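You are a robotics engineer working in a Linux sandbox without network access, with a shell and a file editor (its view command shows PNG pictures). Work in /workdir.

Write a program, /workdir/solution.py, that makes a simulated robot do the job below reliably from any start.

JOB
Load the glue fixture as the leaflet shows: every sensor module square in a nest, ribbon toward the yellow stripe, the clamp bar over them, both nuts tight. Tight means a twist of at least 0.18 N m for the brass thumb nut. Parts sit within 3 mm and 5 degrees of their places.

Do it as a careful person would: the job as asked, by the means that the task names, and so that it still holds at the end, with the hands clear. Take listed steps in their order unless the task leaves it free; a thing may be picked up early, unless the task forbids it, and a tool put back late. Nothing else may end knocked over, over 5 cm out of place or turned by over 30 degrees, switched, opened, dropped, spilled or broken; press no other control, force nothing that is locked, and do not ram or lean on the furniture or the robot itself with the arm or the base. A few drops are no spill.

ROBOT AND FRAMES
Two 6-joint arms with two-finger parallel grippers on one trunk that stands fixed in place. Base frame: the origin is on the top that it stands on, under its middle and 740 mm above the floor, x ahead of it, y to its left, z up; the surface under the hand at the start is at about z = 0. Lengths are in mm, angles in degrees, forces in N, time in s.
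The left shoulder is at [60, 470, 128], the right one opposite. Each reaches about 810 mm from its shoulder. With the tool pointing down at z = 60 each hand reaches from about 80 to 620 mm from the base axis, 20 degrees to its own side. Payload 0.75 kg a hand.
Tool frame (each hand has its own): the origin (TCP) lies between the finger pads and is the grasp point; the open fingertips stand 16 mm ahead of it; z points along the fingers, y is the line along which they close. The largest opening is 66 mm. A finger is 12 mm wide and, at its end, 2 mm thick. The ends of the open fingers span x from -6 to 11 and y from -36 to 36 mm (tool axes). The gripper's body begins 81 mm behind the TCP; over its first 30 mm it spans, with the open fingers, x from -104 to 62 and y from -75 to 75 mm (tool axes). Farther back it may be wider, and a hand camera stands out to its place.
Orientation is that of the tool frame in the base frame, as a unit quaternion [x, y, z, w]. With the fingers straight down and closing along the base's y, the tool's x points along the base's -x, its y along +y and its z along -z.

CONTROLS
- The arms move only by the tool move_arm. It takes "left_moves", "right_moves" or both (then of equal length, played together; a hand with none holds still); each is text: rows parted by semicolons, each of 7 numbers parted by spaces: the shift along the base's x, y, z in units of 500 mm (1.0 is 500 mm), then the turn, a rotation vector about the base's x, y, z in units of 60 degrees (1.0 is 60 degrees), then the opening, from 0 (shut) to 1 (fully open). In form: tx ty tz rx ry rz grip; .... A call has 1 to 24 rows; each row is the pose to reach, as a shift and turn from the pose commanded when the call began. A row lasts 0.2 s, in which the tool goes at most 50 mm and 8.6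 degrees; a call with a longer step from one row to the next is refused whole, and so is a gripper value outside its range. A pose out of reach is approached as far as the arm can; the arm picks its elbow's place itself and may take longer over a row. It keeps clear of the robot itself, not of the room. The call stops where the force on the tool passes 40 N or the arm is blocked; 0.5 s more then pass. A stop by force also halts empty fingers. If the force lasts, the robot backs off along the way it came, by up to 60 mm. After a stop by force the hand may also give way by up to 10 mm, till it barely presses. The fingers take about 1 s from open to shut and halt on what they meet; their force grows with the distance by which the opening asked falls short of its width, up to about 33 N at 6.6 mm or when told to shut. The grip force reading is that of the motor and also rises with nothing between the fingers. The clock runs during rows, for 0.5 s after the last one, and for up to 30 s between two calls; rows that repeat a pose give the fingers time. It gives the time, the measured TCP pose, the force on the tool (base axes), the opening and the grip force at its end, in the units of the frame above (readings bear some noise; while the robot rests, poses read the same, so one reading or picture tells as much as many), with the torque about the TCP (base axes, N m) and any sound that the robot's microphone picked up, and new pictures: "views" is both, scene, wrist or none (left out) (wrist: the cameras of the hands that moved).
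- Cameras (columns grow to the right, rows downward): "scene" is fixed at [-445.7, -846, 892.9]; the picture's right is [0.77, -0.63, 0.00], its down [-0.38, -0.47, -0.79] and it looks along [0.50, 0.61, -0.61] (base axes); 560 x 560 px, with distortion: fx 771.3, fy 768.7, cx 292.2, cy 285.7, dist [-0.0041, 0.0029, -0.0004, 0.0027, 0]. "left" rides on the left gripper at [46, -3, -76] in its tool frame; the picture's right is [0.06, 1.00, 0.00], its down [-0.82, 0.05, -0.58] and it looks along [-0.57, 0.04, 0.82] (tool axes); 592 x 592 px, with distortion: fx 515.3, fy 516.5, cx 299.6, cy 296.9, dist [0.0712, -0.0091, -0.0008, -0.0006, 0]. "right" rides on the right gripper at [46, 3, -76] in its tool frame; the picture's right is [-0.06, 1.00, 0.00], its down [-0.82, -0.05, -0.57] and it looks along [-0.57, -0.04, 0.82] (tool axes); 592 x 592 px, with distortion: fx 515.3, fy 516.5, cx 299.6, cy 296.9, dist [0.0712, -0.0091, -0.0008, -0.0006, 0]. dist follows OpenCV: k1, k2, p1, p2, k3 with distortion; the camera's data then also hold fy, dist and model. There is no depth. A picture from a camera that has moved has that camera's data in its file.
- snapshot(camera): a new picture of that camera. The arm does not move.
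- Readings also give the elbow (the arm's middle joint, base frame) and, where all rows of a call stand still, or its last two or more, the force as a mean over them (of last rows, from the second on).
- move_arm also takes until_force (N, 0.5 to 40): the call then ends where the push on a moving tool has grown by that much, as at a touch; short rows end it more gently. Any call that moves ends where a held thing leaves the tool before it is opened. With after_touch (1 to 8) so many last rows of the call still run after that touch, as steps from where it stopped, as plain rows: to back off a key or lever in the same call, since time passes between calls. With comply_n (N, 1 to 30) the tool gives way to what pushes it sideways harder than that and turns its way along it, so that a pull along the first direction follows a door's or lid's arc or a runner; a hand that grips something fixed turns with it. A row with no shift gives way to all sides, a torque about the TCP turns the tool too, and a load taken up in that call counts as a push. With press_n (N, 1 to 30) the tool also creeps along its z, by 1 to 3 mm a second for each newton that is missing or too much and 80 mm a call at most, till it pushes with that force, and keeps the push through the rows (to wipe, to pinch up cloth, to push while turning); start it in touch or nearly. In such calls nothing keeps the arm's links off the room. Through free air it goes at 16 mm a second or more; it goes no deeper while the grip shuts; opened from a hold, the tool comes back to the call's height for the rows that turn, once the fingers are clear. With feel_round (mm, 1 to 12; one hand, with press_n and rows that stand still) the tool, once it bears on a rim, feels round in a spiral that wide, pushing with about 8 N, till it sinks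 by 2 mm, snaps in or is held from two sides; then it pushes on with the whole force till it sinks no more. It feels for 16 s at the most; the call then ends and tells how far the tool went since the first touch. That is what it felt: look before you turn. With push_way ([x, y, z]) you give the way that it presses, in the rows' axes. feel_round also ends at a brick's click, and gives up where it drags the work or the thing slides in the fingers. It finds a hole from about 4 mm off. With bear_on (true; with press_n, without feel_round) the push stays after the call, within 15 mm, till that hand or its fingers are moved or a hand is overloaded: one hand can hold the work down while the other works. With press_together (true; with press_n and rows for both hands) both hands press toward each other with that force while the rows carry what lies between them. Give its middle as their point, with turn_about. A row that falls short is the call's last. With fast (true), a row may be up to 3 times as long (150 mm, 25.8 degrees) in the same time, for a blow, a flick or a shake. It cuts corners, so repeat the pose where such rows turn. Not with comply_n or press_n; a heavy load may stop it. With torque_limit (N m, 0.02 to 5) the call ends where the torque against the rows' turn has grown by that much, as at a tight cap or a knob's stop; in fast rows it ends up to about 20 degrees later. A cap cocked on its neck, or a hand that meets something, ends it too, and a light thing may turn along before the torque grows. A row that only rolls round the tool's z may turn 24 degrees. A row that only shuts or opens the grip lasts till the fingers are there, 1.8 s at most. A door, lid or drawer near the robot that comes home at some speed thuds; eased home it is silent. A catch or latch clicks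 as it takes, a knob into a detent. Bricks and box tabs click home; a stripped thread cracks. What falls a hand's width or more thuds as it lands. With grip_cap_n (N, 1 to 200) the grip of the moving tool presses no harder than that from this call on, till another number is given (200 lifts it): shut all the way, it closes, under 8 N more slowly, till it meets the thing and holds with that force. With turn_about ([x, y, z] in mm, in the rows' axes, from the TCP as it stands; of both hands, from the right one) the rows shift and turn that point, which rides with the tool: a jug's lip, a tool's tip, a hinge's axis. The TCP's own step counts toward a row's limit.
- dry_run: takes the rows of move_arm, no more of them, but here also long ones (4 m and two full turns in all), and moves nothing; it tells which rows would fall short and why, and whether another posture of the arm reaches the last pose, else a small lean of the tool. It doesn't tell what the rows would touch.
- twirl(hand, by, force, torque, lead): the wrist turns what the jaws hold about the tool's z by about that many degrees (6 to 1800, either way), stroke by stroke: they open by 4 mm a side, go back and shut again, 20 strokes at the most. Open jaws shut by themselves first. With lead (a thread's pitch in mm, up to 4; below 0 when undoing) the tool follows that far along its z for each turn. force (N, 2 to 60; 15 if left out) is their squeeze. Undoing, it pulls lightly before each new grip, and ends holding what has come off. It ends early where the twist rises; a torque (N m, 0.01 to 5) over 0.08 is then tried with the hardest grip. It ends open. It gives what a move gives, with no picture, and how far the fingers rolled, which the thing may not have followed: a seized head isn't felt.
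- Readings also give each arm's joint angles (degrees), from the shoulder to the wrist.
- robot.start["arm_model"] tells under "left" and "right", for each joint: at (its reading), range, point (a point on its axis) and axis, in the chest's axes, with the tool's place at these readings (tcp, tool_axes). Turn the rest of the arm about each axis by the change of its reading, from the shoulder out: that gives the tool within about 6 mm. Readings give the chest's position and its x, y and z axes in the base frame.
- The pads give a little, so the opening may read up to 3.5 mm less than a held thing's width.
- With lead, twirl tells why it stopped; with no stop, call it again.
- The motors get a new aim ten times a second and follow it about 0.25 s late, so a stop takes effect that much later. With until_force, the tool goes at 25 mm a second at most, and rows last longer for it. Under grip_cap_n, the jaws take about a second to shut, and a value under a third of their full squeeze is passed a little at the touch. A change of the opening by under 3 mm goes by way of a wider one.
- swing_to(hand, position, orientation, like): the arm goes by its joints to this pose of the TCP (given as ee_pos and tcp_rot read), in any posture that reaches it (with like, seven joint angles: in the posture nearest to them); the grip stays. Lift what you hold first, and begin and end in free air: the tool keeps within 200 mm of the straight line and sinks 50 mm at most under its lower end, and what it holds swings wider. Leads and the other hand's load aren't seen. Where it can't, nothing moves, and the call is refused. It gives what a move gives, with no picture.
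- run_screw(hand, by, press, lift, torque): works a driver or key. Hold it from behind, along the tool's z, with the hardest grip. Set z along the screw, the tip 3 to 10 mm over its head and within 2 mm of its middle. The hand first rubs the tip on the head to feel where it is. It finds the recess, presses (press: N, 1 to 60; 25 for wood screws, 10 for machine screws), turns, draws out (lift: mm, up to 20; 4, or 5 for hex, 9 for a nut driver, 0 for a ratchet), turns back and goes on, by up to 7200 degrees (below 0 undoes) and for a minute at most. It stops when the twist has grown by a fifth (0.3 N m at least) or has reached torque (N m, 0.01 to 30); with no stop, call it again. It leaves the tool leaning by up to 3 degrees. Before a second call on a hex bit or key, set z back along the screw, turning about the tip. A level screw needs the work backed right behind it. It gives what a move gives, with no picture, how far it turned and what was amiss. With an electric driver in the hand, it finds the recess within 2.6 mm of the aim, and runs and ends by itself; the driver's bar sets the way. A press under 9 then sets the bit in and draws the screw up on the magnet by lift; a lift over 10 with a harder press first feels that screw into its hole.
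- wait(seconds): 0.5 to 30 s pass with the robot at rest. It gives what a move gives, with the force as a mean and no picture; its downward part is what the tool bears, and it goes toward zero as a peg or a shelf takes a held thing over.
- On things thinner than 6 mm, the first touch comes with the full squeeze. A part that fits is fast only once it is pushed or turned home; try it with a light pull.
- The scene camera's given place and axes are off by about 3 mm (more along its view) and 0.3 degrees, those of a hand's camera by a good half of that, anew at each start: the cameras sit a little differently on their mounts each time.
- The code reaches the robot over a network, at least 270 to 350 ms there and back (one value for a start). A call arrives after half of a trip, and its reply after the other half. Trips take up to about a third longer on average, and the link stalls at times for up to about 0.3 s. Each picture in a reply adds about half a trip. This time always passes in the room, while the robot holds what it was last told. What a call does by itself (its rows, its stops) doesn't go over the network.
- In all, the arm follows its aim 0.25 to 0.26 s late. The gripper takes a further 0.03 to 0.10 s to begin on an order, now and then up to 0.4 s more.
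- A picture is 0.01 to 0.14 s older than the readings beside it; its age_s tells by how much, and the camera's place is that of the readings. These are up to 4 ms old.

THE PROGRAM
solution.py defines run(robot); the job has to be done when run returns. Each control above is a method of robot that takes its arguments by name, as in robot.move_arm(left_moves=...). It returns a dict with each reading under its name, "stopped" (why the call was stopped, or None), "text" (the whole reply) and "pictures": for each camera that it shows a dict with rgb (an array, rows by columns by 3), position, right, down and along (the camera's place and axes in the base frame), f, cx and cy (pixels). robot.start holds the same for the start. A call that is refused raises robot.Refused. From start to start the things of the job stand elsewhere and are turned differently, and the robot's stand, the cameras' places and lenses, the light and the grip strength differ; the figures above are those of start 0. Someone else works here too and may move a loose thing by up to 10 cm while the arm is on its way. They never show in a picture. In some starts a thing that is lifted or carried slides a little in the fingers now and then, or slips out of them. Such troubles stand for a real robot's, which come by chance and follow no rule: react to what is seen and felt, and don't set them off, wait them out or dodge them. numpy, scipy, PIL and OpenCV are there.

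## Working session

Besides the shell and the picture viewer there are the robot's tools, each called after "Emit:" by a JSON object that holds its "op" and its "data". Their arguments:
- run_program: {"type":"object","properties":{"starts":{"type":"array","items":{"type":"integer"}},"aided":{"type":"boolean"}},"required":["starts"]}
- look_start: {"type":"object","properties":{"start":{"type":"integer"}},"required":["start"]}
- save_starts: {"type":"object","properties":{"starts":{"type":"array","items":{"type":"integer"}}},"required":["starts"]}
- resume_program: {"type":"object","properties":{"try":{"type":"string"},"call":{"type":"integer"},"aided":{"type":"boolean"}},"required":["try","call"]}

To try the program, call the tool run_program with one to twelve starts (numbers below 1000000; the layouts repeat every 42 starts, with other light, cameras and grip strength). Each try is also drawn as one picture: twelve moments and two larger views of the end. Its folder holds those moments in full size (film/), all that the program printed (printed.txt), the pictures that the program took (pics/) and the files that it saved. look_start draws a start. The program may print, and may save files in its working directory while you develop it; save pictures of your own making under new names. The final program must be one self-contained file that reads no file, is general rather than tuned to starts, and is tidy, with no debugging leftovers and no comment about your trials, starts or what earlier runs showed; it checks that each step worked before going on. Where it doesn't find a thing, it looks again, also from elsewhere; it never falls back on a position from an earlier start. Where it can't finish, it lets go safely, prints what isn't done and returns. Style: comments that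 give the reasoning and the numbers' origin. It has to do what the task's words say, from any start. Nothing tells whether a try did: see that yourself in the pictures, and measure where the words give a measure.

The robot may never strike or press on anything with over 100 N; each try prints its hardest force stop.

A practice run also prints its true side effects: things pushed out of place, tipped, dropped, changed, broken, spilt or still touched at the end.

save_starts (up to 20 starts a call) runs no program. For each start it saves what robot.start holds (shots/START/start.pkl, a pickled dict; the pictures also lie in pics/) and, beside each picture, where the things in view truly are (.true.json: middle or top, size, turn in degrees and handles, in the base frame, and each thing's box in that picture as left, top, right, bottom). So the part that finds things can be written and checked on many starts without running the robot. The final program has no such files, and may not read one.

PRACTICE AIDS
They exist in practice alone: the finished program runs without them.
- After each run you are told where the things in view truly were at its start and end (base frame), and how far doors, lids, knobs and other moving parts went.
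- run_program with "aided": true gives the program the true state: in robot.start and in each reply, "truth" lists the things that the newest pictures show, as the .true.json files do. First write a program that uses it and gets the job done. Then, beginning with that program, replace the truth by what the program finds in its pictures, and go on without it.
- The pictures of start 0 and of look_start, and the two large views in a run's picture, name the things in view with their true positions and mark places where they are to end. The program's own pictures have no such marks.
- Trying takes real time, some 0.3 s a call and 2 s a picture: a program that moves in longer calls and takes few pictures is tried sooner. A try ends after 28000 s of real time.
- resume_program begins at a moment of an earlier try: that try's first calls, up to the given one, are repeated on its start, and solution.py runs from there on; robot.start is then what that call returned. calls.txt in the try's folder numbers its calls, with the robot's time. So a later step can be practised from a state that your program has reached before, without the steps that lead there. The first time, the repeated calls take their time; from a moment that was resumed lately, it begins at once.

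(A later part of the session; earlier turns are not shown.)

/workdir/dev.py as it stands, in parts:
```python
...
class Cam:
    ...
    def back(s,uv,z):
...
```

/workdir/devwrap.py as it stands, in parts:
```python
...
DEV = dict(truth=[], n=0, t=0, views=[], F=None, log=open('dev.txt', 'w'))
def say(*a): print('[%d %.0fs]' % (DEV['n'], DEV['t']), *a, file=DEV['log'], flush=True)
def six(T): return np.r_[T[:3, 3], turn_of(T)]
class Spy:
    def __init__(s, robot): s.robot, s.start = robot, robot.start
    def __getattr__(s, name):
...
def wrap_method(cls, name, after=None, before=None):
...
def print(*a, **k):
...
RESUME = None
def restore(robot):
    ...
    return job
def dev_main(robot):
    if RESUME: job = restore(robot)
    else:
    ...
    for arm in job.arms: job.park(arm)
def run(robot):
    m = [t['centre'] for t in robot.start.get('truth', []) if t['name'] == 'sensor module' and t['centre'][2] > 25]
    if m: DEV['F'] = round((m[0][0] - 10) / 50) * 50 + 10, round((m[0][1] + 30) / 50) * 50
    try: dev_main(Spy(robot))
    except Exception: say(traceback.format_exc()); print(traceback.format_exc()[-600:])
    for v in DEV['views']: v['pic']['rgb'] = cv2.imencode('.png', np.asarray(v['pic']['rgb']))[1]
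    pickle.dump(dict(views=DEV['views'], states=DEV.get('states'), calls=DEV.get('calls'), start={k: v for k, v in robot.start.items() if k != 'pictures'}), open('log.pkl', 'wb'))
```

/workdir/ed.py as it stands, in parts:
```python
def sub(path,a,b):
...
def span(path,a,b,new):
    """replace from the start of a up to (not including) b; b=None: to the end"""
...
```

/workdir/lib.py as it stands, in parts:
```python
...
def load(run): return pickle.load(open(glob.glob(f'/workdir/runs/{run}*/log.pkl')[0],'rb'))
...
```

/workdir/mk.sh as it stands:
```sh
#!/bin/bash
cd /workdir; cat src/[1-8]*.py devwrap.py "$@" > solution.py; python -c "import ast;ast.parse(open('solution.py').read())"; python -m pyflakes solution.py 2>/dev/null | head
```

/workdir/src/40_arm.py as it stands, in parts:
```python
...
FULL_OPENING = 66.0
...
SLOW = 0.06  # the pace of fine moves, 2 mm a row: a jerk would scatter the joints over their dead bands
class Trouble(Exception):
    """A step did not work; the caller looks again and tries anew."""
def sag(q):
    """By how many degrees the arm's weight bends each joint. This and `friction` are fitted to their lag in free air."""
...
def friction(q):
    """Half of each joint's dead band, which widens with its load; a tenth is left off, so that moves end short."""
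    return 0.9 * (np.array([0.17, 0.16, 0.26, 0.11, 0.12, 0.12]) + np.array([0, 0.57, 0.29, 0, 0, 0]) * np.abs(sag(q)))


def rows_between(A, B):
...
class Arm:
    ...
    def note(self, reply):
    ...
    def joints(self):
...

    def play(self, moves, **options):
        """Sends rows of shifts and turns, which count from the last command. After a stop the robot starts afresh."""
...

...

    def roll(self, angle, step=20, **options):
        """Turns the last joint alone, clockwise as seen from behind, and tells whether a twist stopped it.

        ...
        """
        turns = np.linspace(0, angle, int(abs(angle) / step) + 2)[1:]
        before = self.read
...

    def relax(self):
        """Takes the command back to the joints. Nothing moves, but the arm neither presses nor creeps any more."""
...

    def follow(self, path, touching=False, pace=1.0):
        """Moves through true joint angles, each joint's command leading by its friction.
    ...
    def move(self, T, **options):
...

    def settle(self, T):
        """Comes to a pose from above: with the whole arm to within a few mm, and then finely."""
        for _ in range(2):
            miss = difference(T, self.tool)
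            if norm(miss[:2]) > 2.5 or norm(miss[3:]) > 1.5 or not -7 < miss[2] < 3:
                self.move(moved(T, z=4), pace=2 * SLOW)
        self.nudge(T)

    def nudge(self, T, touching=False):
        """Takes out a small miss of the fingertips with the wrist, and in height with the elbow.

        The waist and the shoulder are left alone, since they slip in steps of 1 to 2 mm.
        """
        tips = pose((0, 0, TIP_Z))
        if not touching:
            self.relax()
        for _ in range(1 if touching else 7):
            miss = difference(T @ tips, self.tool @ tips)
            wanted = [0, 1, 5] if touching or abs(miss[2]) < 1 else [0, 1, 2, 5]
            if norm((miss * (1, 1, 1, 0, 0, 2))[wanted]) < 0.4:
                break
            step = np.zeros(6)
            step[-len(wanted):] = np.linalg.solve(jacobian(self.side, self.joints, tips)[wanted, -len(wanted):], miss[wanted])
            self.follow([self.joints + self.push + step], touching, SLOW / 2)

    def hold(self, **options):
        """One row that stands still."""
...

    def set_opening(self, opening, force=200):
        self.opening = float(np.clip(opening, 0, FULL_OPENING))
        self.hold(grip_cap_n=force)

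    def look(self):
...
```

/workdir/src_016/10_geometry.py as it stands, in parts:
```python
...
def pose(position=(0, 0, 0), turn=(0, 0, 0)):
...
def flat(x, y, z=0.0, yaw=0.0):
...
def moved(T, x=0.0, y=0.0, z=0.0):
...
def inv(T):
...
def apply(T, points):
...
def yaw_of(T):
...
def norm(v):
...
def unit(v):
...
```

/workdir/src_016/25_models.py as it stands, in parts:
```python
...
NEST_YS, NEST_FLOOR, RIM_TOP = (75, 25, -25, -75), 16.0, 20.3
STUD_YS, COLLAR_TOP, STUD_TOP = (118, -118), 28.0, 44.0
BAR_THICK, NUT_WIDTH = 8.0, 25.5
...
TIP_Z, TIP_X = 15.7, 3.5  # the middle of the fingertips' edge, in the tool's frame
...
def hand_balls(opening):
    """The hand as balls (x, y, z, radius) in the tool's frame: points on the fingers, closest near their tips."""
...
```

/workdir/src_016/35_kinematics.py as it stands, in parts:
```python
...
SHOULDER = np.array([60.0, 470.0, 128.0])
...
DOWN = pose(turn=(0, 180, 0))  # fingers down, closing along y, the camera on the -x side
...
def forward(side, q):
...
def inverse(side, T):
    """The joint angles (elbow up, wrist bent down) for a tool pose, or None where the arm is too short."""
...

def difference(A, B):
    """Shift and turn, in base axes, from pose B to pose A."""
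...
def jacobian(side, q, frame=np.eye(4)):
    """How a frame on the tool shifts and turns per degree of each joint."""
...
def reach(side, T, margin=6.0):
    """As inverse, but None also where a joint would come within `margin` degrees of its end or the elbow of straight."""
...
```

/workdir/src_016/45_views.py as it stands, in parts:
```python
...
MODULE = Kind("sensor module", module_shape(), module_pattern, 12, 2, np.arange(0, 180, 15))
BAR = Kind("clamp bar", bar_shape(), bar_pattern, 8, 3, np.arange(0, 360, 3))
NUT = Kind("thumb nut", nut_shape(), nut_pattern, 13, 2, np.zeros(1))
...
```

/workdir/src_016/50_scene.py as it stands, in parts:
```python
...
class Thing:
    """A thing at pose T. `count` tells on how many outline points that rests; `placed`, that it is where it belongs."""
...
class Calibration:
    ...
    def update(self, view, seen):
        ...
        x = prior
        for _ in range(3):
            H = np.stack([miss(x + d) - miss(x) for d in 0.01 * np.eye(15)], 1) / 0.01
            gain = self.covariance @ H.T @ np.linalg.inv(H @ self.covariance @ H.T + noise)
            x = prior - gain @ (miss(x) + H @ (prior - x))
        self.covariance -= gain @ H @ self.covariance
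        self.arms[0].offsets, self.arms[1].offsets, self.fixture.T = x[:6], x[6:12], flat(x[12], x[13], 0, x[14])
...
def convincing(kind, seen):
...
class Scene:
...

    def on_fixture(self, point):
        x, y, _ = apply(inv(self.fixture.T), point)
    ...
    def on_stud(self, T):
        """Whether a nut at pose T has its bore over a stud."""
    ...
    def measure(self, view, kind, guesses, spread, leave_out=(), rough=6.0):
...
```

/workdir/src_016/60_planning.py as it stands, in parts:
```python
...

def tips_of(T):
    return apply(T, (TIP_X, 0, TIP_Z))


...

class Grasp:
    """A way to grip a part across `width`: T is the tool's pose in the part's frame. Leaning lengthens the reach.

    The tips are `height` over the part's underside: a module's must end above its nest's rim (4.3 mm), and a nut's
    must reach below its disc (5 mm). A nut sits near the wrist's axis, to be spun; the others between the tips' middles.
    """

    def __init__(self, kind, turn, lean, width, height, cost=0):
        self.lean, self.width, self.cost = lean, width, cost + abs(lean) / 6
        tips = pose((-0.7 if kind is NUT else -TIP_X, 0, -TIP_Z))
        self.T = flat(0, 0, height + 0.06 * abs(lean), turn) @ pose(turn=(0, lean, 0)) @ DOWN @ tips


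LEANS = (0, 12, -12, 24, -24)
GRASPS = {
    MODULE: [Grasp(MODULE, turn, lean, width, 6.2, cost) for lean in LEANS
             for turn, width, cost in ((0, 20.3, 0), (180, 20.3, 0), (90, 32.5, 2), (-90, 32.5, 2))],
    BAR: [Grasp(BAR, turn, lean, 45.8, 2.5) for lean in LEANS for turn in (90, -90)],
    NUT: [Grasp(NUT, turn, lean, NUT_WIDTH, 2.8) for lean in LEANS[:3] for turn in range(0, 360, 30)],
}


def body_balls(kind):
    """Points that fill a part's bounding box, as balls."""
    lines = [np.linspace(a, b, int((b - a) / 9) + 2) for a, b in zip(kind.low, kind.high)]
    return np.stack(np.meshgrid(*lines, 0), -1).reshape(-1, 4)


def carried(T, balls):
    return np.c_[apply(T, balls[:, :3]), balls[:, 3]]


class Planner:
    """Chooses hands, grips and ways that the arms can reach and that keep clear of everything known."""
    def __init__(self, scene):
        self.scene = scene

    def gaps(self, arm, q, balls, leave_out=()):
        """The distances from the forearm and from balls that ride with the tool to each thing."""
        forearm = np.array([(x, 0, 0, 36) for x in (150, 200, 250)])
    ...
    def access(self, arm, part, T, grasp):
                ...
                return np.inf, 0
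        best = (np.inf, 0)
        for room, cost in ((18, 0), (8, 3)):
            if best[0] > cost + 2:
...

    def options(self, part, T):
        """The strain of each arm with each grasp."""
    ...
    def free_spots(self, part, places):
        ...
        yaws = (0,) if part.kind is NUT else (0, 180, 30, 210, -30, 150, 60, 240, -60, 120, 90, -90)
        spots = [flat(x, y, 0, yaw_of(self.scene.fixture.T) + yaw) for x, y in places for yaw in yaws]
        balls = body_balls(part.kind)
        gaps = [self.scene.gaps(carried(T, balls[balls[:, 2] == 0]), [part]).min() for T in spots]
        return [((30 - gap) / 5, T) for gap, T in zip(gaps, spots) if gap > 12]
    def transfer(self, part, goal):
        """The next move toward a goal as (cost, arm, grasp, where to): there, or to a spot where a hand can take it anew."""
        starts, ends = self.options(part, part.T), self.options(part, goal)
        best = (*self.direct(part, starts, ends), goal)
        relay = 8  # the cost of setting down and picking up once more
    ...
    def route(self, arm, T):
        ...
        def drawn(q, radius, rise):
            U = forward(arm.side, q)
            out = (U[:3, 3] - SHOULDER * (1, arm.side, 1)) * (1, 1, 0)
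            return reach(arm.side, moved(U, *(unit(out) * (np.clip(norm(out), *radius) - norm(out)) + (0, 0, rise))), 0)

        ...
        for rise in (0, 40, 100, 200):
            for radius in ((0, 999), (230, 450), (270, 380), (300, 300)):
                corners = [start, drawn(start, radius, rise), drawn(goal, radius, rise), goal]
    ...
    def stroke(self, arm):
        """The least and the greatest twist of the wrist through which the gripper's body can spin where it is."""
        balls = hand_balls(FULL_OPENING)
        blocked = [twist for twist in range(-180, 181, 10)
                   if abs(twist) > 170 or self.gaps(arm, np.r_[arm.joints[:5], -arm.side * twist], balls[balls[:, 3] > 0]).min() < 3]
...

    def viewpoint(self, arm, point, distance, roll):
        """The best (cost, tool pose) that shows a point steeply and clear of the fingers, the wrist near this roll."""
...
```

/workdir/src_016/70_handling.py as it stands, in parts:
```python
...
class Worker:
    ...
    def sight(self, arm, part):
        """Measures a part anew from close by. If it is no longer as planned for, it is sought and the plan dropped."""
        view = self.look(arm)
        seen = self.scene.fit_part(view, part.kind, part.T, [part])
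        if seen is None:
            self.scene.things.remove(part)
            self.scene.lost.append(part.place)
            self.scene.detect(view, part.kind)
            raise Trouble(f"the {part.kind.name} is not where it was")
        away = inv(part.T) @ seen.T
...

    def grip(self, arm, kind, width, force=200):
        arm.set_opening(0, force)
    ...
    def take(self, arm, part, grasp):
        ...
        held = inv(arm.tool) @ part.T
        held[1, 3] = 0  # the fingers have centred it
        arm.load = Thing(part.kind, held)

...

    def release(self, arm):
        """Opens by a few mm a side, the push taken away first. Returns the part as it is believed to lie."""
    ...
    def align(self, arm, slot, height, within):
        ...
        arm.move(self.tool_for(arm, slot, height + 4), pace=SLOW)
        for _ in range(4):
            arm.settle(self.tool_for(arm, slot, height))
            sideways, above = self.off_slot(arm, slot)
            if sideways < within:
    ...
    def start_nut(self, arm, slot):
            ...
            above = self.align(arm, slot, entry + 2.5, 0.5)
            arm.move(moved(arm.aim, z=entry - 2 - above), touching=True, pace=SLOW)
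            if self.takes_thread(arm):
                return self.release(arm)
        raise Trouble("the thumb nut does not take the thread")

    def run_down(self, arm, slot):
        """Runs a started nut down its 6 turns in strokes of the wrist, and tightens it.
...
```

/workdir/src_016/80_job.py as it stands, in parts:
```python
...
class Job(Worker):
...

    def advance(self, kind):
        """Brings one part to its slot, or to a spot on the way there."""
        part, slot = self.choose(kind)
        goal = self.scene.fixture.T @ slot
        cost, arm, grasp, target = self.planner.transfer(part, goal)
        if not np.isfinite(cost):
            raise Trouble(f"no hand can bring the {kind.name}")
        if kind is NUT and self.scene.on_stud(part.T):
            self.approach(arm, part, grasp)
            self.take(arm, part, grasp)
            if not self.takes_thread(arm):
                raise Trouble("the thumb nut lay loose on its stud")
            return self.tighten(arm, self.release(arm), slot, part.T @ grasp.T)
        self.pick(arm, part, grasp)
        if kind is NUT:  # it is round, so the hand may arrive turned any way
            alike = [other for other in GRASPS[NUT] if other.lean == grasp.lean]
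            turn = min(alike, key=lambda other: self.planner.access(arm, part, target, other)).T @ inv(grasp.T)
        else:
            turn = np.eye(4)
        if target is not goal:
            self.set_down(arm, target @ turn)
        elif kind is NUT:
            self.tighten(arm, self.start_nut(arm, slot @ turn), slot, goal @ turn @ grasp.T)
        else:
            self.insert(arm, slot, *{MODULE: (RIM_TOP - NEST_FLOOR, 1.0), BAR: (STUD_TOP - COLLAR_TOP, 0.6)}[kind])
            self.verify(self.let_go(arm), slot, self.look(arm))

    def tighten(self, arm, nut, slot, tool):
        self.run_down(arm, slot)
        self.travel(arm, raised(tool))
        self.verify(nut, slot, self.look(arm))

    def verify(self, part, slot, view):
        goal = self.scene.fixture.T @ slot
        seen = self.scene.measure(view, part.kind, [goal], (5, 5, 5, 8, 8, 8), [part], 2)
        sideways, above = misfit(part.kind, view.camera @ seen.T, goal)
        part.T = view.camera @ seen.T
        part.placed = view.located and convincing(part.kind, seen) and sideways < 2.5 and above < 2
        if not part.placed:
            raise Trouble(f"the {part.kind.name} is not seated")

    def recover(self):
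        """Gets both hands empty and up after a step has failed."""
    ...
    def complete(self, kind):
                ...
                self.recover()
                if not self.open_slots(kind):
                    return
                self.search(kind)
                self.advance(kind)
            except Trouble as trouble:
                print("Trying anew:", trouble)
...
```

```bash
cd /workdir && cat > e1.py <<'E'
from ed import *
f='src/40_arm.py'
span(f,'    def settle(self, T):','    def hold(self','''    def settle(self, T):
        """Comes to a pose from above, so that the shoulder, which has by far the most friction, need not turn back."""
        for k in range(5):
            miss = difference(T, self.tool)
            aside = k < 2 and (norm(miss[:2]) > 2.5 or norm(miss[3:]) > 1.5)
            if aside or not -8 < miss[2] < 1.5:
                self.move(moved(T, z=4), pace=2 * SLOW)
            elif miss[2] < -1.2:
                self.move(moved(self.tool, z=miss[2] + 0.3), pace=SLOW)
        self.nudge(T)

    def nudge(self, T, touching=False):
        """Takes out a small miss sideways and in yaw with the wrist alone; the waist slips in steps of over 1 mm."""
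        tips, wanted = pose((0, 0, TIP_Z)), [0, 1, 5]
        if not touching:
            self.relax()
        for _ in range(1 if touching else 4):
            miss = difference(T @ tips, self.tool @ tips)[wanted]
            if norm(miss * (1, 1, 2)) < (0.35 if self.load else 0.9):  # open fingers have room to spare
                break
            step = np.linalg.solve(jacobian(self.side, self.joints, tips)[wanted, 3:], miss)
            self.follow([self.joints + self.push + np.r_[0, 0, 0, step]], touching, SLOW / 2)

''')
sub(f,'0.26, 0.11, 0.12, 0.12]','0.26, 0.12, 0.1, 0.13]')
span(f,'    def play(self','    def roll(self','''    def rows(self, moves):
        rows = np.c_[np.array(moves) / np.repeat((500, 60), 3), np.full(len(moves), self.opening / FULL_OPENING)]
        return {self.name + "_moves": ";".join(" ".join(f"{v:.5f}" for v in row) for row in rows)}

    def moves(self, commands):
        """Joint commands (as read, the lead included) as shifts and turns from the last command."""
        origin, *poses = [forward(self.side, q - sag(q)) for q in [self.read + self.lead, *commands]]
        return [difference(T, origin) for T in poses]

    def allowed(self, T):
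        """Asks the robot, which keeps a margin of its own from the arm's base, whether it would go to a pose near it."""
        outward = unit(outward_of(self.side, T))
        ends = [inverse(self.side, moved(T, *(out * outward + (0, 0, up)))) for out, up in ((130, 80), (-3, -3))]
        if any(q is None for q in ends):
            return False
        path = np.vstack([np.linspace(self.joints, ends[0], 12), np.linspace(*ends, 8)]) - self.offsets
        short = self.robot.dry_run(**self.rows(self.moves(path))).get(self.name + " hand would fall short") or ""
        return str(len(path)) not in short.split("(")[0].replace(",", " ").split()

    def play(self, moves, **options):
        """Sends rows of shifts and turns. A stop puts the command where the tool is, so the sag becomes a lead."""
        reply = self.note(self.robot.move_arm(**self.rows(moves), **options))
        self.facing = pose(turn=moves[-1][3:]) @ self.facing
        stopped = reply["stopped"] or "out of reach" in reply["text"] and "out of reach"
        if stopped:
            self.facing, self.lead, self.push = forward(self.side, self.read), sag(self.read), np.zeros(6)
            if "torque_limit" not in options or "torque" not in stopped:
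                raise Trouble(f"the {self.name} arm was stopped ({stopped})")
        return reply

    def send(self, commands, **options):
        reply = self.play(self.moves(commands), **options)
        self.lead = commands[-1] - self.read
        return reply

''')
span(f,'''        turns = np.linspace(0, angle''','    def relax(self','''        calls = int(abs(angle) / step / 23) + 1
        for _ in range(calls):
            turns, before = np.linspace(0, angle / calls, int(abs(angle) / calls / step) + 2)[1:], self.read
            if self.play([np.r_[0, 0, 0, turn * self.facing[:3, 2]] for turn in turns], **options)["stopped"]:
                return True
            self.lead[:5] += (before - self.read)[:5]
        return False

''')
f='src/35_kinematics.py'
sub(f,'''def difference(A, B):''','''def outward_of(side, T):
    """The level line from the arm's shoulder to a pose."""
    return (T[:3, 3] - SHOULDER * (1, side, 1)) * (1, 1, 0)


def difference(A, B):''')

f='src/60_planning.py'
sub(f,'''

def tips_of(T):''','''NEAR_BASE = 225.0  # nearer to its shoulder than this, the robot refuses some of a hand's poses


def tips_of(T):''')
span(f,'class Grasp:','def body_balls','''class Grasp:
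    """A way to grip a part across `width`: T is the tool's pose in the part's frame. Leaning lengthens the reach.

    The tips are `height` over the part's underside: a module's must end above its nest's rim (4.3 mm), and a nut's
    must reach below its disc (5 mm). A nut sits near the wrist's axis, to be spun; the others between the tips' middles.
    """

    def __init__(self, kind, turn, lean, width, cost=0, along=0):
        self.lean, self.width, self.cost = lean, width, cost + abs(lean) / 6
        height = {MODULE: 6.2, BAR: 2.5, NUT: 2.8}[kind] + 0.06 * abs(lean)
        tips = pose((-0.7 if kind is NUT else -TIP_X, 0, -TIP_Z))
        self.T = flat(0, along, height, turn) @ pose(turn=(0, lean, 0)) @ DOWN @ tips


LEANS = (0, 12, -12, 24, -24, 36, -36)
GRASPS = {
    MODULE: [Grasp(MODULE, turn, lean, width, cost) for lean in LEANS[:5]
             for turn, width, cost in ((0, 20.3, 0), (180, 20.3, 0), (90, 32.5, 2), (-90, 32.5, 2))],
    BAR: [Grasp(BAR, turn, lean, 45.8) for lean in LEANS[:5] for turn in (90, -90)],
    NUT: [Grasp(NUT, turn, lean, NUT_WIDTH) for lean in LEANS[:3] for turn in range(0, 360, 30)],
}
# These only serve to get a part out of a tight spot: askew, leaning far, or off its middle.
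ROUGH_GRASPS = {
    MODULE: [Grasp(MODULE, turn + skew, lean, width + skew * np.sign(skew) * widening, abs(skew) / 5) for lean in LEANS
             for turn, width, widening in ((0, 20.3, 0.2), (180, 20.3, 0.2), (90, 32.5, 0.2), (-90, 32.5, 0.2))
             for skew in (0, 15, -15, 30, -30)],
    BAR: [Grasp(BAR, turn, lean, 45.8, abs(along) / 5, along)
          for lean in LEANS for turn in (90, -90) for along in (0, 25, -25, 50, -50, 80, -80)],
    NUT: [Grasp(NUT, turn, lean, NUT_WIDTH) for lean in LEANS[3:] for turn in range(0, 360, 30)],
}


''')
sub(f,'''    MODULE: [Grasp(MODULE, turn + skew, lean, width + skew * np.sign(skew) * widening, abs(skew) / 5) for lean in LEANS
             for turn, width, widening in ((0, 20.3, 0.2), (180, 20.3, 0.2), (90, 32.5, 0.2), (-90, 32.5, 0.2))
             for skew in (0, 15, -15, 30, -30)],
''','''    MODULE: [Grasp(MODULE, turn + skew, lean, width, abs(skew) / 5) for lean in LEANS for skew in (0, 15, -15, 30, -30)
             for turn, width in ((0, 20.3), (180, 20.3), (90, 32.5), (-90, 32.5))],
''')
sub(f,'''        self.scene = scene

''','''        self.scene = scene
        self.failures = []  # arms and tool poses with which a step has failed

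''')
span(f,'''        best = (np.inf, 0)
        for room''','    def options(self','''        cost = grasp.cost / 2 + sum(4 for hand, U in self.failures if hand is arm and rows_between(U, tool) < 1)
        best = (np.inf, 0)
        for room, extra in ((18, 0), (8, 3)):
            if best[0] > cost + extra + 2:
                strain = self.strain(arm, [tool, raised(tool)], hand_balls(grasp.width + room), [part])
                best = min(best, (strain + cost + extra, grasp.width + room))
        refused = np.isfinite(best[0]) and norm(outward_of(arm.side, tool)) < NEAR_BASE and not arm.allowed(tool)
        return (np.inf, 0) if refused else best

''')
sub(f,'''        spots = [flat(x, y, 0, yaw_of(self.scene.fixture.T) + yaw) for x, y in places for yaw in yaws]
''','''        spots = [flat(x, y, 0, yaw_of(self.scene.fixture.T) + yaw) for x, y in places for yaw in yaws
                 if norm((x, abs(y)) - SHOULDER[:2]) > NEAR_BASE + 15]
''')
sub(f,'''            out = (U[:3, 3] - SHOULDER * (1, arm.side, 1)) * (1, 1, 0)
''','''            out = outward_of(arm.side, U)
''')
sub(f,'((0, 999), (230, 450), (270, 380), (300, 300))','((NEAR_BASE, 999), (NEAR_BASE, 450), (270, 380), (300, 300), (0, 999))')
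span(f,'''        balls = hand_balls(FULL_OPENING)
        blocked''','    def viewpoint','''        def room(twist):
            return self.gaps(arm, np.r_[arm.joints[:5], -arm.side * twist], balls[balls[:, 3] > 0]).min()

        balls = hand_balls(FULL_OPENING)
        needed = min(12, room(arm.twist) - 5)
        blocked = [twist for twist in range(-180, 181, 10) if abs(twist) > 170 or room(twist) < needed]
        return max(t for t in blocked if t < arm.twist) + 20, min(t for t in blocked if t > arm.twist) - 20

''')

f='src/70_handling.py'
sub(f,'''        view = self.look(arm)
        seen = self.scene.fit_part(view, part.kind, part.T, [part])
        if seen is None:
            self.scene.things.remove(part)
            self.scene.lost.append(part.place)
''','''        view = self.look(arm)
        if part.kind is NUT and self.scene.on_stud(part.T):
            return  # the stud tells its place, and the fingers will tell whether it is there
        seen = self.scene.fit_part(view, part.kind, part.T, [part])
        if seen is None:
            self.scene.lose(part)
''')
span(f,'    def grip(self','    def release(self','''    def grip(self, arm, part, least, most):
        arm.set_opening(0)
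        if arm.width < 12:
            self.scene.lose(part)
        # The pads give, so the opening reads up to 3.5 mm less than the width.
        if not least - 4 < arm.width < most + 1.5:
            raise Trouble(f"the fingers did not shut on the {part.kind.name} as they should")

    def take(self, arm, part, least, most):
        self.grip(arm, part, least, most)
        self.scene.things.remove(part)
        held = inv(arm.tool) @ part.T
        held[1, 3] *= part.kind is BAR  # the fingers have centred a small part
        arm.load = Thing(part.kind, held)

    def pick(self, arm, part, grasp):
        self.approach(arm, part, grasp)
        self.take(arm, part, grasp.width, grasp.width)
        arm.move(moved(arm.tool, z=12), pace=0.3)
        if not self.look(arm).load_seen:
            raise Trouble(f"the {part.kind.name} does not sit in the fingers as it should")

    def fetch(self, part):
        """Brings a part that no proper grip reaches to a free spot, held any way."""
        cost, arm, grasp = min(((self.planner.access(arm, part, part.T, grasp)[0], arm, grasp)
                                for arm in self.arms for grasp in ROUGH_GRASPS[part.kind]), key=lambda way: way[0])
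        if not np.isfinite(cost):
            raise Trouble(f"no hand can get at the {part.kind.name}")
        self.planner.failures.append((arm, part.T @ grasp.T))
        self.approach(arm, part, grasp)
        self.take(arm, part, grasp.width, grasp.width + 15)
        self.put_aside(arm)

''')
sub(f,"        held[1, 3] *= part.kind is BAR  # the fingers have centred a small part\n","        held[1, 3] = 0  # the fingers have centred it\n")
sub(f,'''        for _ in range(4):
            if self.lower(arm, slot, self.align(arm, slot, entry + 2.5, within), 2.2):
''','''        for _ in range(3):
            # Tips that hold a module too low come down on the rim first; it then drops the last bit when let go.
            early = entry - apply(inv(arm.load.T), (TIP_X, 0, TIP_Z))[2] if arm.load.kind is MODULE else 0
            if self.lower(arm, slot, self.align(arm, slot, entry + 2.5, within), np.clip(early + 1.2, 2.2, 3.8)):
''')
sub(f,'''            arm.move(moved(arm.aim, z=entry - 2 - above), touching=True, pace=SLOW)
''','''            arm.move(moved(arm.aim, z=entry - 2 - above), touching=True, pace=SLOW)
            low, high = self.planner.stroke(arm)
            if arm.twist > max(high - 180, low):  # wind back, to have half a turn for finding the thread
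                arm.roll(max(high - 180, low) - arm.twist, 10)
''')
span(f,'    def run_down(self',None,'''    def turn_nut(self, arm, nut, slot, turn, step, torque):
        """One stroke of the wrist with the hand centred anew. Tells whether the nut resisted with this torque."""
        low, high = self.planner.stroke(arm)
        if arm.twist > max(high - turn, low) + 1:
            arm.roll(low - arm.twist)
        # With the tips 5 mm over the bar, the pads span the nut's disc all the way down.
        x, y, z = (self.scene.fixture.T @ slot)[:3, 3]
        arm.settle(flat(x, y, z + 5 + TIP_Z, yaw_of(arm.tool @ DOWN)) @ DOWN)
        self.grip(arm, nut, NUT_WIDTH, NUT_WIDTH)
        resisted = arm.roll(min(turn, high - arm.twist), step, torque_limit=torque)
        arm.relax()
        arm.set_opening(NUT_WIDTH + 12)
        return resisted

    def run_down(self, arm, nut, slot):
        """Runs a started nut down its 6 turns and tightens it. (The robot's twirl lets so soft an arm sink and wander.)

        Near 0.3 N m the pads slip and the hand begins to roll off the nut, so the last strokes are short and slow.
        The nut has to resist twice with well over the 0.18 N m asked; only a weak grip settles for 0.2.
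        """
        low, high = self.planner.stroke(arm)
        strokes, resisted = int(7 * 360 / max(high - low, 30)) + 1, 0
        for torques in np.linspace(0.27, 0.2, 12).reshape(3, 4):
            if not any(self.turn_nut(arm, nut, slot, 360, 10, 0.08) for _ in range(strokes)):
                break
            for torque in torques:
                resisted += self.turn_nut(arm, nut, slot, 14, 2, torque)
                if resisted == 2:
                    return
        raise Trouble("the thumb nut does not come tight")
''')
sub('src/40_arm.py','''    def set_opening(self, opening, force=200):
        self.opening = float(np.clip(opening, 0, FULL_OPENING))
        self.hold(grip_cap_n=force)
''','''    def set_opening(self, opening):
        self.opening = float(np.clip(opening, 0, FULL_OPENING))
        self.hold()
''')
f='src/50_scene.py'
sub(f,'''    def on_fixture(self, point):''','''    def lose(self, part):
        self.things.remove(part)
        self.lost.append(part.place)

    def on_fixture(self, point):''')
f='src/80_job.py'
span(f,'    def advance(self','    def recover(self','''    def advance(self, kind):
        """Brings one part to its slot, or to a spot on the way there. What fails is tried another way next time."""
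        part, slot = self.choose(kind)
        cost, arm, grasp, spot = self.planner.transfer(part, self.scene.fixture.T @ slot)
        if not np.isfinite(cost):
            return self.fetch(part)
        self.planner.failures.append((arm, part.T @ grasp.T))
        if kind is NUT and self.scene.on_stud(part.T):
            self.approach(arm, part, grasp)
            self.take(arm, part, grasp.width, grasp.width)
            if not self.takes_thread(arm):
                raise Trouble("the thumb nut lay loose on its stud")
            return self.tighten(arm, self.release(arm), slot, part.T @ grasp.T)
        self.pick(arm, part, grasp)
        target, turn = self.scene.fixture.T @ slot if spot is None else spot, np.eye(4)
        if kind is NUT:  # it is round, so the hand may arrive turned any way
            alike = [other for other in GRASPS[NUT] if other.lean == grasp.lean]
            turn = min(alike, key=lambda other: self.planner.access(arm, part, target, other)).T @ inv(grasp.T)
        self.planner.failures[-1] = (arm, target @ turn @ grasp.T)
        if spot is not None:
            self.set_down(arm, spot @ turn)
        elif kind is NUT:
            self.tighten(arm, self.start_nut(arm, slot @ turn), slot, target @ turn @ grasp.T)
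        else:
            self.insert(arm, slot, *{MODULE: (RIM_TOP - NEST_FLOOR, 1.0), BAR: (STUD_TOP - COLLAR_TOP, 0.6)}[kind])
            self.verify(self.let_go(arm), slot, self.look(arm))
        self.planner.failures.pop()

    def tighten(self, arm, nut, slot, tool):
        nut.T = self.scene.fixture.T @ moved(slot, z=2)
        self.run_down(arm, nut, slot)
        self.travel(arm, raised(tool))
        # The twist has shown that it is down, so only a clear sight of it standing too high counts against that.
        nut.placed = self.seated(nut, slot, self.look(arm)) is not False
        if not nut.placed:
            raise Trouble("the thumb nut is tight but not down")

    def seated(self, part, slot, view):
        """Whether the view shows the part in its slot, well within the 3 mm and 5 degrees asked; None if it can't tell."""
        goal = self.scene.fixture.T @ slot
        seen = self.scene.measure(view, part.kind, [goal], (5, 5, 5, 8, 8, 8), [part], 2)
        if view.located and convincing(part.kind, seen):
            sideways, above = misfit(part.kind, view.camera @ seen.T, goal)
            part.T = goal if sideways < 2.5 and above < 2 else view.camera @ seen.T
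            return part.T is goal

    def verify(self, part, slot, view):
        """Marks a part as placed if this view, or else one from elsewhere, shows it seated."""
        if not self.seated(part, slot, view):
            view = self.look_at(part.place, 90 + part.kind.radius * 2)
            if not (view and self.seated(part, slot, view)):
                part.placed = False
                raise Trouble(f"the {part.kind.name} is not seated")
        part.placed = True

    def review(self, kind):
        """Checks the placed parts once more before they are covered, since one may have been shifted meanwhile."""
        view = self.look_at(self.scene.fixture.place, 290)
        for slot in SLOTS[kind]:
            for part in self.scene.at(kind, self.scene.fixture.T @ slot):
                if part.placed:
                    self.verify(part, slot, view)

''')
sub(f,'''                if not self.open_slots(kind):
                    return
''','''                if not self.open_slots(kind):
                    return self.review(kind) if kind is MODULE else None
''')
sub('src/60_planning.py',"best = (*self.direct(part, starts, ends), goal)","best = (*self.direct(part, starts, ends), None)")
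sub('src/60_planning.py','''"""The next move toward a goal as (cost, arm, grasp, where to): there, or to a spot where a hand can take it anew."""''','''"""The next move toward a goal as (cost, arm, grasp, spot): straight there, or to a spot where it is taken anew."""''')
open('src/90_run.py','w').write('''

def run(robot):
    job, todo = Job(robot), list(SLOTS)
    try:
        job.survey()
        while todo:
            job.complete(todo[0])
            todo.pop(0)
    except (Trouble, robot.Refused) as trouble:
        print(f"Stopped, since {trouble}. Not done:", ", ".join(kind.name for kind in todo))
    job.withdraw()
''')
open('src/80_job.py','a').write('''
    def withdraw(self):
        """Ends with both hands empty, open and clear of the work, as far as that can be had."""
        for step in (self.recover, self.recover, *(functools.partial(self.park, arm) for arm in self.arms)):
            try:
                step()
            except (Trouble, self.robot.Refused) as trouble:
                print("While withdrawing:", trouble)
''')
E
cat ed.py; python e1.py && ./mk.sh
```

```text
def sub(path,a,b):
    path='/workdir/'+path; s=open(path).read(); assert s.count(a)==1,(path,a,s.count(a)); open(path,'w').write(s.replace(a,b))
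def span(path,a,b,new):
    """replace from the start of a up to (not including) b; b=None: to the end"""
    path='/workdir/'+path; s=open(path).read(); assert s.count(a)==1,(path,a,s.count(a)); i=s.index(a); j=len(s) if b is None else s.index(b,i+1); open(path,'w').write(s[:i]+new+s[j:])
```

```bash
cd /workdir && cat > e1.py <<'E'
from ed import *
f='src/80_job.py'
sub(f,'''        if not self.seated(part, slot, view):
''','''        if not (view and self.seated(part, slot, view)):
''')
sub(f,"except (Trouble, self.robot.Refused) as trouble:","except Trouble as trouble:")
sub('src/90_run.py',"except (Trouble, robot.Refused) as trouble:","except Trouble as trouble:")
sub('src/40_arm.py','''        reply = self.note(self.robot.move_arm(**self.rows(moves), **options))
''','''        try:
            reply = self.note(self.robot.move_arm(**self.rows(moves), **options))
        except self.robot.Refused as refusal:
            raise Trouble(f"the {self.name} arm refused a move ({refusal})") from None
''')
f='devwrap.py'
sub(f,"def __init__(s, robot): s.robot, s.start = robot, robot.start","def __init__(s, robot): s.robot, s.start, s.Refused = robot, robot.start, robot.Refused")
span(f,'def dev_main(robot):','def run(robot):','''_init = Job.__init__
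def _job_init(s, robot): DEV['job'] = s; _init(s, robot)
Job.__init__ = _job_init
_run = run
def dev_main(robot):
    if not RESUME: return _run(robot)
    job = restore(robot)
    for kind in SLOTS:
        if job.open_slots(kind): job.complete(kind)
    job.withdraw()
wrap_method(Worker, 'fetch', None, lambda s, part: say('FETCH', part.kind.name, six(part.T)))
wrap_method(Job, 'review', None, lambda s, kind: say('REVIEW'))
wrap_method(Job, 'seated', lambda s, r, part, slot, view: say('  SEATED', r, part.kind.name))
wrap_method(Job, 'withdraw', lambda s, r: say('END', [(t.kind.name[-3:], bool(t.placed)) for t in s.scene.things if t.kind in SLOTS], 'real %.0f s' % (time.time() - T0), 'cpu %.0f' % time.process_time()))
T0 = time.time()
''')
E
python e1.py; sed -i 's/src\/\[1-8\]/src\/[1-9]/' mk.sh; ./mk.sh; cat > ev.sh <<'E'
#!/bin/bash
# ev.sh RUNPREFIX [regex]: key events of each start
for d in runs/$1*; do echo "== $d"; grep -E "${2:-TROUBLE|FETCH|SET DOWN|SEARCH|END|Error|left the|force on}" $d/dev.txt | sed -E 's/ +/ /g; s/\[ /[/g; s/ \]/]/g; s/sensor module/mod/; s/thumb nut/nut/; s/clamp bar/bar/; s/; the commanded pose is now the measured one//; s/Trying anew: //' | cut -c1-${W:-140} | head -${N:-14}; done
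E
chmod +x ev.sh
```

```text
(no output)
```

Emit:
{"op": "run_program", "data": {"starts": [1,9,22,30,36,6], "aided": true}}

```text
start 1: the program ran to its end; ended at 1414 s after 653 calls; force stops 0; side effects: none; picture: runs/021_start1/film.png
truly, at the start (base frame, mm): sensor module middle [408.0, 351.0, 14.0], turned -130.0 degrees; sensor module middle [174.0, 166.0, 14.0], turned -152.0 degrees; sensor module middle [85.0, 283.0, 14.0], turned -159.0 degrees; sensor module middle [260.0, 6.0, 33.0], turned -82.0 degrees; clamp bar middle [322.0, -333.0, 4.0], turned -122.0 degrees; brass thumb nut middle [153.0, -69.0, 8.0], turned 136.0 degrees; brass thumb nut middle [352.0, -17.0, 8.0], turned -31.0 degrees; leaflet middle [532.0, 80.0, 133.0], turned -92.0 degrees; blue carrier tray middle [260.0, 335.0, 4.0], turned -90.0 degrees
truly, at the end (base frame, mm): sensor module middle [260.0, 125.0, 30.0], turned 0.0 degrees; sensor module middle [261.0, 25.0, 30.0], turned 0.0 degrees; sensor module middle [259.0, 75.0, 30.0], turned 0.0 degrees; sensor module middle [259.0, -25.0, 30.0], turned 0.0 degrees; clamp bar middle [260.0, 50.0, 32.0], turned -90.0 degrees; brass thumb nut middle [260.0, -68.0, 43.0], turned -161.0 degrees; brass thumb nut middle [260.0, 168.0, 43.0], turned 32.0 degrees; blue carrier tray middle [260.0, 335.0, 4.0], turned -90.0 degrees

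start 9: the program ran to its end; ended at 1402 s after 648 calls; force stops 0; side effects: none; picture: runs/021_start9/film.png
truly, at the start (base frame, mm): sensor module middle [90.0, 61.0, 14.0], turned 62.0 degrees; sensor module middle [305.0, 5.0, 14.0], turned 71.0 degrees; sensor module middle [292.0, -152.0, 14.0], turned 47.0 degrees; sensor module middle [210.0, -99.0, 33.0], turned -82.0 degrees; clamp bar middle [284.0, -415.0, 4.0], turned -86.0 degrees; brass thumb nut middle [218.0, -393.0, 8.0], turned 174.0 degrees; brass thumb nut middle [87.0, -187.0, 8.0], turned 112.0 degrees; blue carrier tray middle [210.0, 185.0, 4.0], turned -90.0 degrees
truly, at the end (base frame, mm): sensor module middle [211.0, -26.0, 30.0], turned 0.0 degrees; sensor module middle [209.0, -75.0, 30.0], turned 0.0 degrees; sensor module middle [210.0, -175.0, 30.0], turned 0.0 degrees; sensor module middle [209.0, -125.0, 30.0], turned 0.0 degrees; clamp bar middle [211.0, -99.0, 32.0], turned -90.0 degrees; brass thumb nut middle [210.0, -218.0, 43.0], turned -136.0 degrees; brass thumb nut middle [210.0, 18.0, 43.0], turned 130.0 degrees; blue carrier tray middle [210.0, 185.0, 4.0], turned -90.0 degrees
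Trying anew: the clamp bar is not where it was

start 22: the program ran to its end; ended at 1250 s after 547 calls; force stops 0; side effects: none; picture: runs/021_start22/film.png
truly, at the start (base frame, mm): sensor module middle [-3.0, 345.0, 14.0], turned -110.0 degrees; sensor module middle [73.0, 51.0, 14.0], turned -123.0 degrees; sensor module middle [304.0, 53.0, 14.0], turned 43.0 degrees; sensor module middle [210.0, -15.0, 33.0], turned -86.0 degrees; clamp bar middle [139.0, -212.0, 4.0], turned 24.0 degrees; brass thumb nut middle [329.0, -16.0, 8.0], turned 126.0 degrees; brass thumb nut middle [363.0, -312.0, 8.0], turned -108.0 degrees; leaflet middle [523.0, 52.0, 133.0], turned -100.0 degrees; blue carrier tray middle [210.0, 285.0, 4.0], turned -90.0 degrees
truly, at the end (base frame, mm): sensor module middle [209.0, 76.0, 30.0], turned 0.0 degrees; sensor module middle [209.0, -26.0, 30.0], turned 0.0 degrees; sensor module middle [211.0, 25.0, 30.0], turned 0.0 degrees; sensor module middle [209.0, -76.0, 30.0], turned 0.0 degrees; clamp bar middle [209.0, -1.0, 32.0], turned -90.0 degrees; brass thumb nut middle [210.0, 118.0, 43.0], turned -66.0 degrees; brass thumb nut middle [210.0, -118.0, 43.0], turned -41.0 degrees; blue carrier tray middle [210.0, 285.0, 4.0], turned -90.0 degrees
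Trying anew: the thumb nut is not where it was

start 30: the program ran to its end; ended at 1174 s after 510 calls; force stops 0; side effects: none; picture: runs/021_start30/film.png
truly, at the start (base frame, mm): sensor module middle [327.0, 210.0, 14.0], turned -57.0 degrees; sensor module middle [389.0, -14.0, 14.0], turned 68.0 degrees; sensor module middle [327.0, -215.0, 14.0], turned -106.0 degrees; sensor module middle [260.0, -84.0, 33.0], turned -80.0 degrees; clamp bar middle [163.0, -355.0, 4.0], turned -174.0 degrees; brass thumb nut middle [338.0, -8.0, 8.0], turned 147.0 degrees; leaflet middle [563.0, -79.0, 133.0], turned -88.0 degrees; blue carrier tray middle [379.0, 268.0, 4.0], turned -77.0 degrees
truly, at the end (base frame, mm): sensor module middle [260.0, 25.0, 30.0], turned 1.0 degrees; sensor module middle [261.0, -26.0, 30.0], turned 0.0 degrees; sensor module middle [261.0, -124.0, 30.0], turned 0.0 degrees; sensor module middle [260.0, -75.0, 30.0], turned 0.0 degrees; clamp bar middle [260.0, -49.0, 32.0], turned -90.0 degrees; brass thumb nut middle [260.0, 68.0, 43.0], turned -118.0 degrees; brass thumb nut middle [260.0, -168.0, 43.0], turned 169.0 degrees; blue carrier tray middle [379.0, 268.0, 4.0], turned -77.0 degrees
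Trying anew: there is no room to grip the clamp bar that way
Trying anew: the thumb nut is not where it was
Trying anew: the thumb nut is not where it was

start 36: the program ran to its end; ended at 2198 s after 695 calls; force stops 0; side effects: none; picture: runs/021_start36/film.png
truly, at the start (base frame, mm): sensor module middle [150.0, 581.0, 14.0], turned 92.0 degrees; sensor module middle [351.0, 425.0, 14.0], turned -13.0 degrees; sensor module middle [348.0, 230.0, 14.0], turned -72.0 degrees; sensor module middle [262.0, 124.0, 33.0], turned -81.0 degrees; clamp bar middle [98.0, -82.0, 4.0], turned 92.0 degrees; brass thumb nut middle [334.0, -213.0, 8.0], turned -132.0 degrees; brass thumb nut middle [258.0, -182.0, 8.0], turned -172.0 degrees; blue carrier tray middle [260.0, 435.0, 4.0], turned -90.0 degrees
truly, at the end (base frame, mm): sensor module middle [260.0, 225.0, 30.0], turned 0.0 degrees; sensor module middle [261.0, 174.0, 30.0], turned 0.0 degrees; sensor module middle [259.0, 126.0, 30.0], turned 0.0 degrees; sensor module middle [261.0, 74.0, 30.0], turned 0.0 degrees; clamp bar middle [224.0, 69.0, 35.0], turned -150.0 degrees; brass thumb nut middle [334.0, -213.0, 8.0], turned -132.0 degrees; brass thumb nut middle [258.0, -182.0, 8.0], turned -172.0 degrees; blue carrier tray middle [260.0, 435.0, 4.0], turned -90.0 degrees
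Trying anew: the left arm was stopped (stopped in row 8 (left hand): the held thing left the tool; the commanded pose is now the measured one)
Trying anew: a clamp bar is nowhere to be seen
Trying anew: a clamp bar is nowhere to be seen
Trying anew: a clamp bar is nowhere to be seen
Trying anew: a clamp bar is nowhere to be seen
Trying anew: a clamp bar is nowhere to be seen
Trying anew: a clamp bar is nowhere to be seen
Trying anew: a clamp bar is nowhere to be seen
Trying anew: a clamp bar is nowhere to be seen
Trying anew: a clamp bar is nowhere to be seen
Trying anew: a clamp bar is nowhere to be seen
Stopped, since a clamp bar is not in its place. Not done: clamp bar, thumb nut

start 6: the program ran to its end; ended at 1321 s after 574 calls; force stops 1, the hardest at 40 N; side effects: none; picture: runs/021_start6/film.png
truly, at the start (base frame, mm): sensor module middle [304.0, 292.0, 14.0], turned -99.0 degrees; sensor module middle [313.0, 54.0, 14.0], turned -69.0 degrees; sensor module middle [315.0, 207.0, 14.0], turned 129.0 degrees; sensor module middle [209.0, -19.0, 33.0], turned -78.0 degrees; clamp bar middle [79.0, -304.0, 4.0], turned -161.0 degrees; brass thumb nut middle [179.0, -206.0, 8.0], turned 105.0 degrees; brass thumb nut middle [318.0, -154.0, 8.0], turned -146.0 degrees; leaflet middle [495.0, 21.0, 133.0], turned -78.0 degrees; blue carrier tray middle [210.0, 285.0, 4.0], turned -90.0 degrees
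truly, at the end (base frame, mm): sensor module middle [209.0, 76.0, 30.0], turned 0.0 degrees; sensor module middle [211.0, -25.0, 30.0], turned 0.0 degrees; sensor module middle [211.0, 24.0, 30.0], turned 0.0 degrees; sensor module middle [209.0, -76.0, 30.0], turned 0.0 degrees; clamp bar middle [209.0, -1.0, 32.0], turned -90.0 degrees; brass thumb nut middle [210.0, -118.0, 43.0], turned 171.0 degrees; brass thumb nut middle [210.0, 118.0, 43.0], turned 138.0 degrees; blue carrier tray middle [210.0, 285.0, 4.0], turned -90.0 degrees
Trying anew: there is no room to grip the clamp bar that way
Trying anew: the left arm was stopped (stopped in row 7 (left hand): the force on the tool passed its limit at 40 N (the readings are from after the stop); the commanded pose is now the measured one)
```

```bash
cd /workdir && ls && wc -l src/*.py && cat ev.sh show.sh mk.sh && ls -d tries/* runs/* 2>/dev/null | tail -20
```

```text
a.txt
b.txt
cal009.pkl
dev.py
devwrap.py
dryB.pkl
e1.py
ed.py
ev.sh
exp_dyn.py
exp_fric.py
exp_survey.py
gb.pkl
kin_dev.py
lagdata.pkl
lib.py
m.png
m2.png
m3.png
mk.sh
models_dev.py
montage.py
pics
probe.py
res.py
resume_state.py
runs
shots
show.sh
solution.py
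src
src_016
start0
stats.py
t1.py
t10.py
t11.py
t12.py
t13.py
t14.py
t15.py
t16.py
t17.py
t18.py
t2.py
t20.py
t21.py
t22.py
t23.py
t24.py
t25.py
t26.py
t27.py
t3.py
t4.py
t5.py
t6.py
t7.py
t8.py
t9.py
tmp.png
  111 src/10_geometry.py
   83 src/20_shapes.py
   93 src/25_models.py
  157 src/30_fitting.py
   68 src/35_kinematics.py
  210 src/40_arm.py
  174 src/45_views.py
  191 src/50_scene.py
  190 src/60_planning.py
  279 src/70_handling.py
  182 src/80_job.py
   12 src/90_run.py
 1750 total
#!/bin/bash
# ev.sh RUNPREFIX [regex]: key events of each start
for d in runs/$1*; do echo "== $d"; grep -E "${2:-TROUBLE|FETCH|SET DOWN|SEARCH|END|Error|left the|force on}" $d/dev.txt | sed -E 's/ +/ /g; s/\[ /[/g; s/ \]/]/g; s/sensor module/mod/; s/thumb nut/nut/; s/clamp bar/bar/; s/; the commanded pose is now the measured one//; s/Trying anew: //' | cut -c1-${W:-140} | head -${N:-14}; done
#!/bin/bash
# show.sh RUN FROM TO [exclude-regex]: log lines between two call numbers
awk -v a=$2 -v b=$3 '{n=substr($1,2)+0} n>=a && n<=b' runs/$1/dev.txt | grep -v "${4:-XXXX}" | sed -E 's/ +/ /g; s/\[ /[/g; s/ \]/]/g; s/sensor module/mod/; s/thumb nut/nut/; s/clamp bar/bar/; s/; the commanded pose is now the measured one//' | cut -c1-${W:-150}
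#!/bin/bash
cd /workdir; cat src/[1-9]*.py devwrap.py "$@" > solution.py; python -c "import ast;ast.parse(open('solution.py').read())"; python -m pyflakes solution.py 2>/dev/null | head
runs/012_start0
runs/013_start0
runs/014_start0
runs/015_start0
runs/015_start13
runs/015_start5
runs/016_start1
runs/016_start22
runs/016_start30
runs/016_start9
runs/017_start1
runs/018_start30
runs/019_start30
runs/020_start0
runs/021_start1
runs/021_start22
runs/021_start30
runs/021_start36
runs/021_start6
runs/021_start9
```

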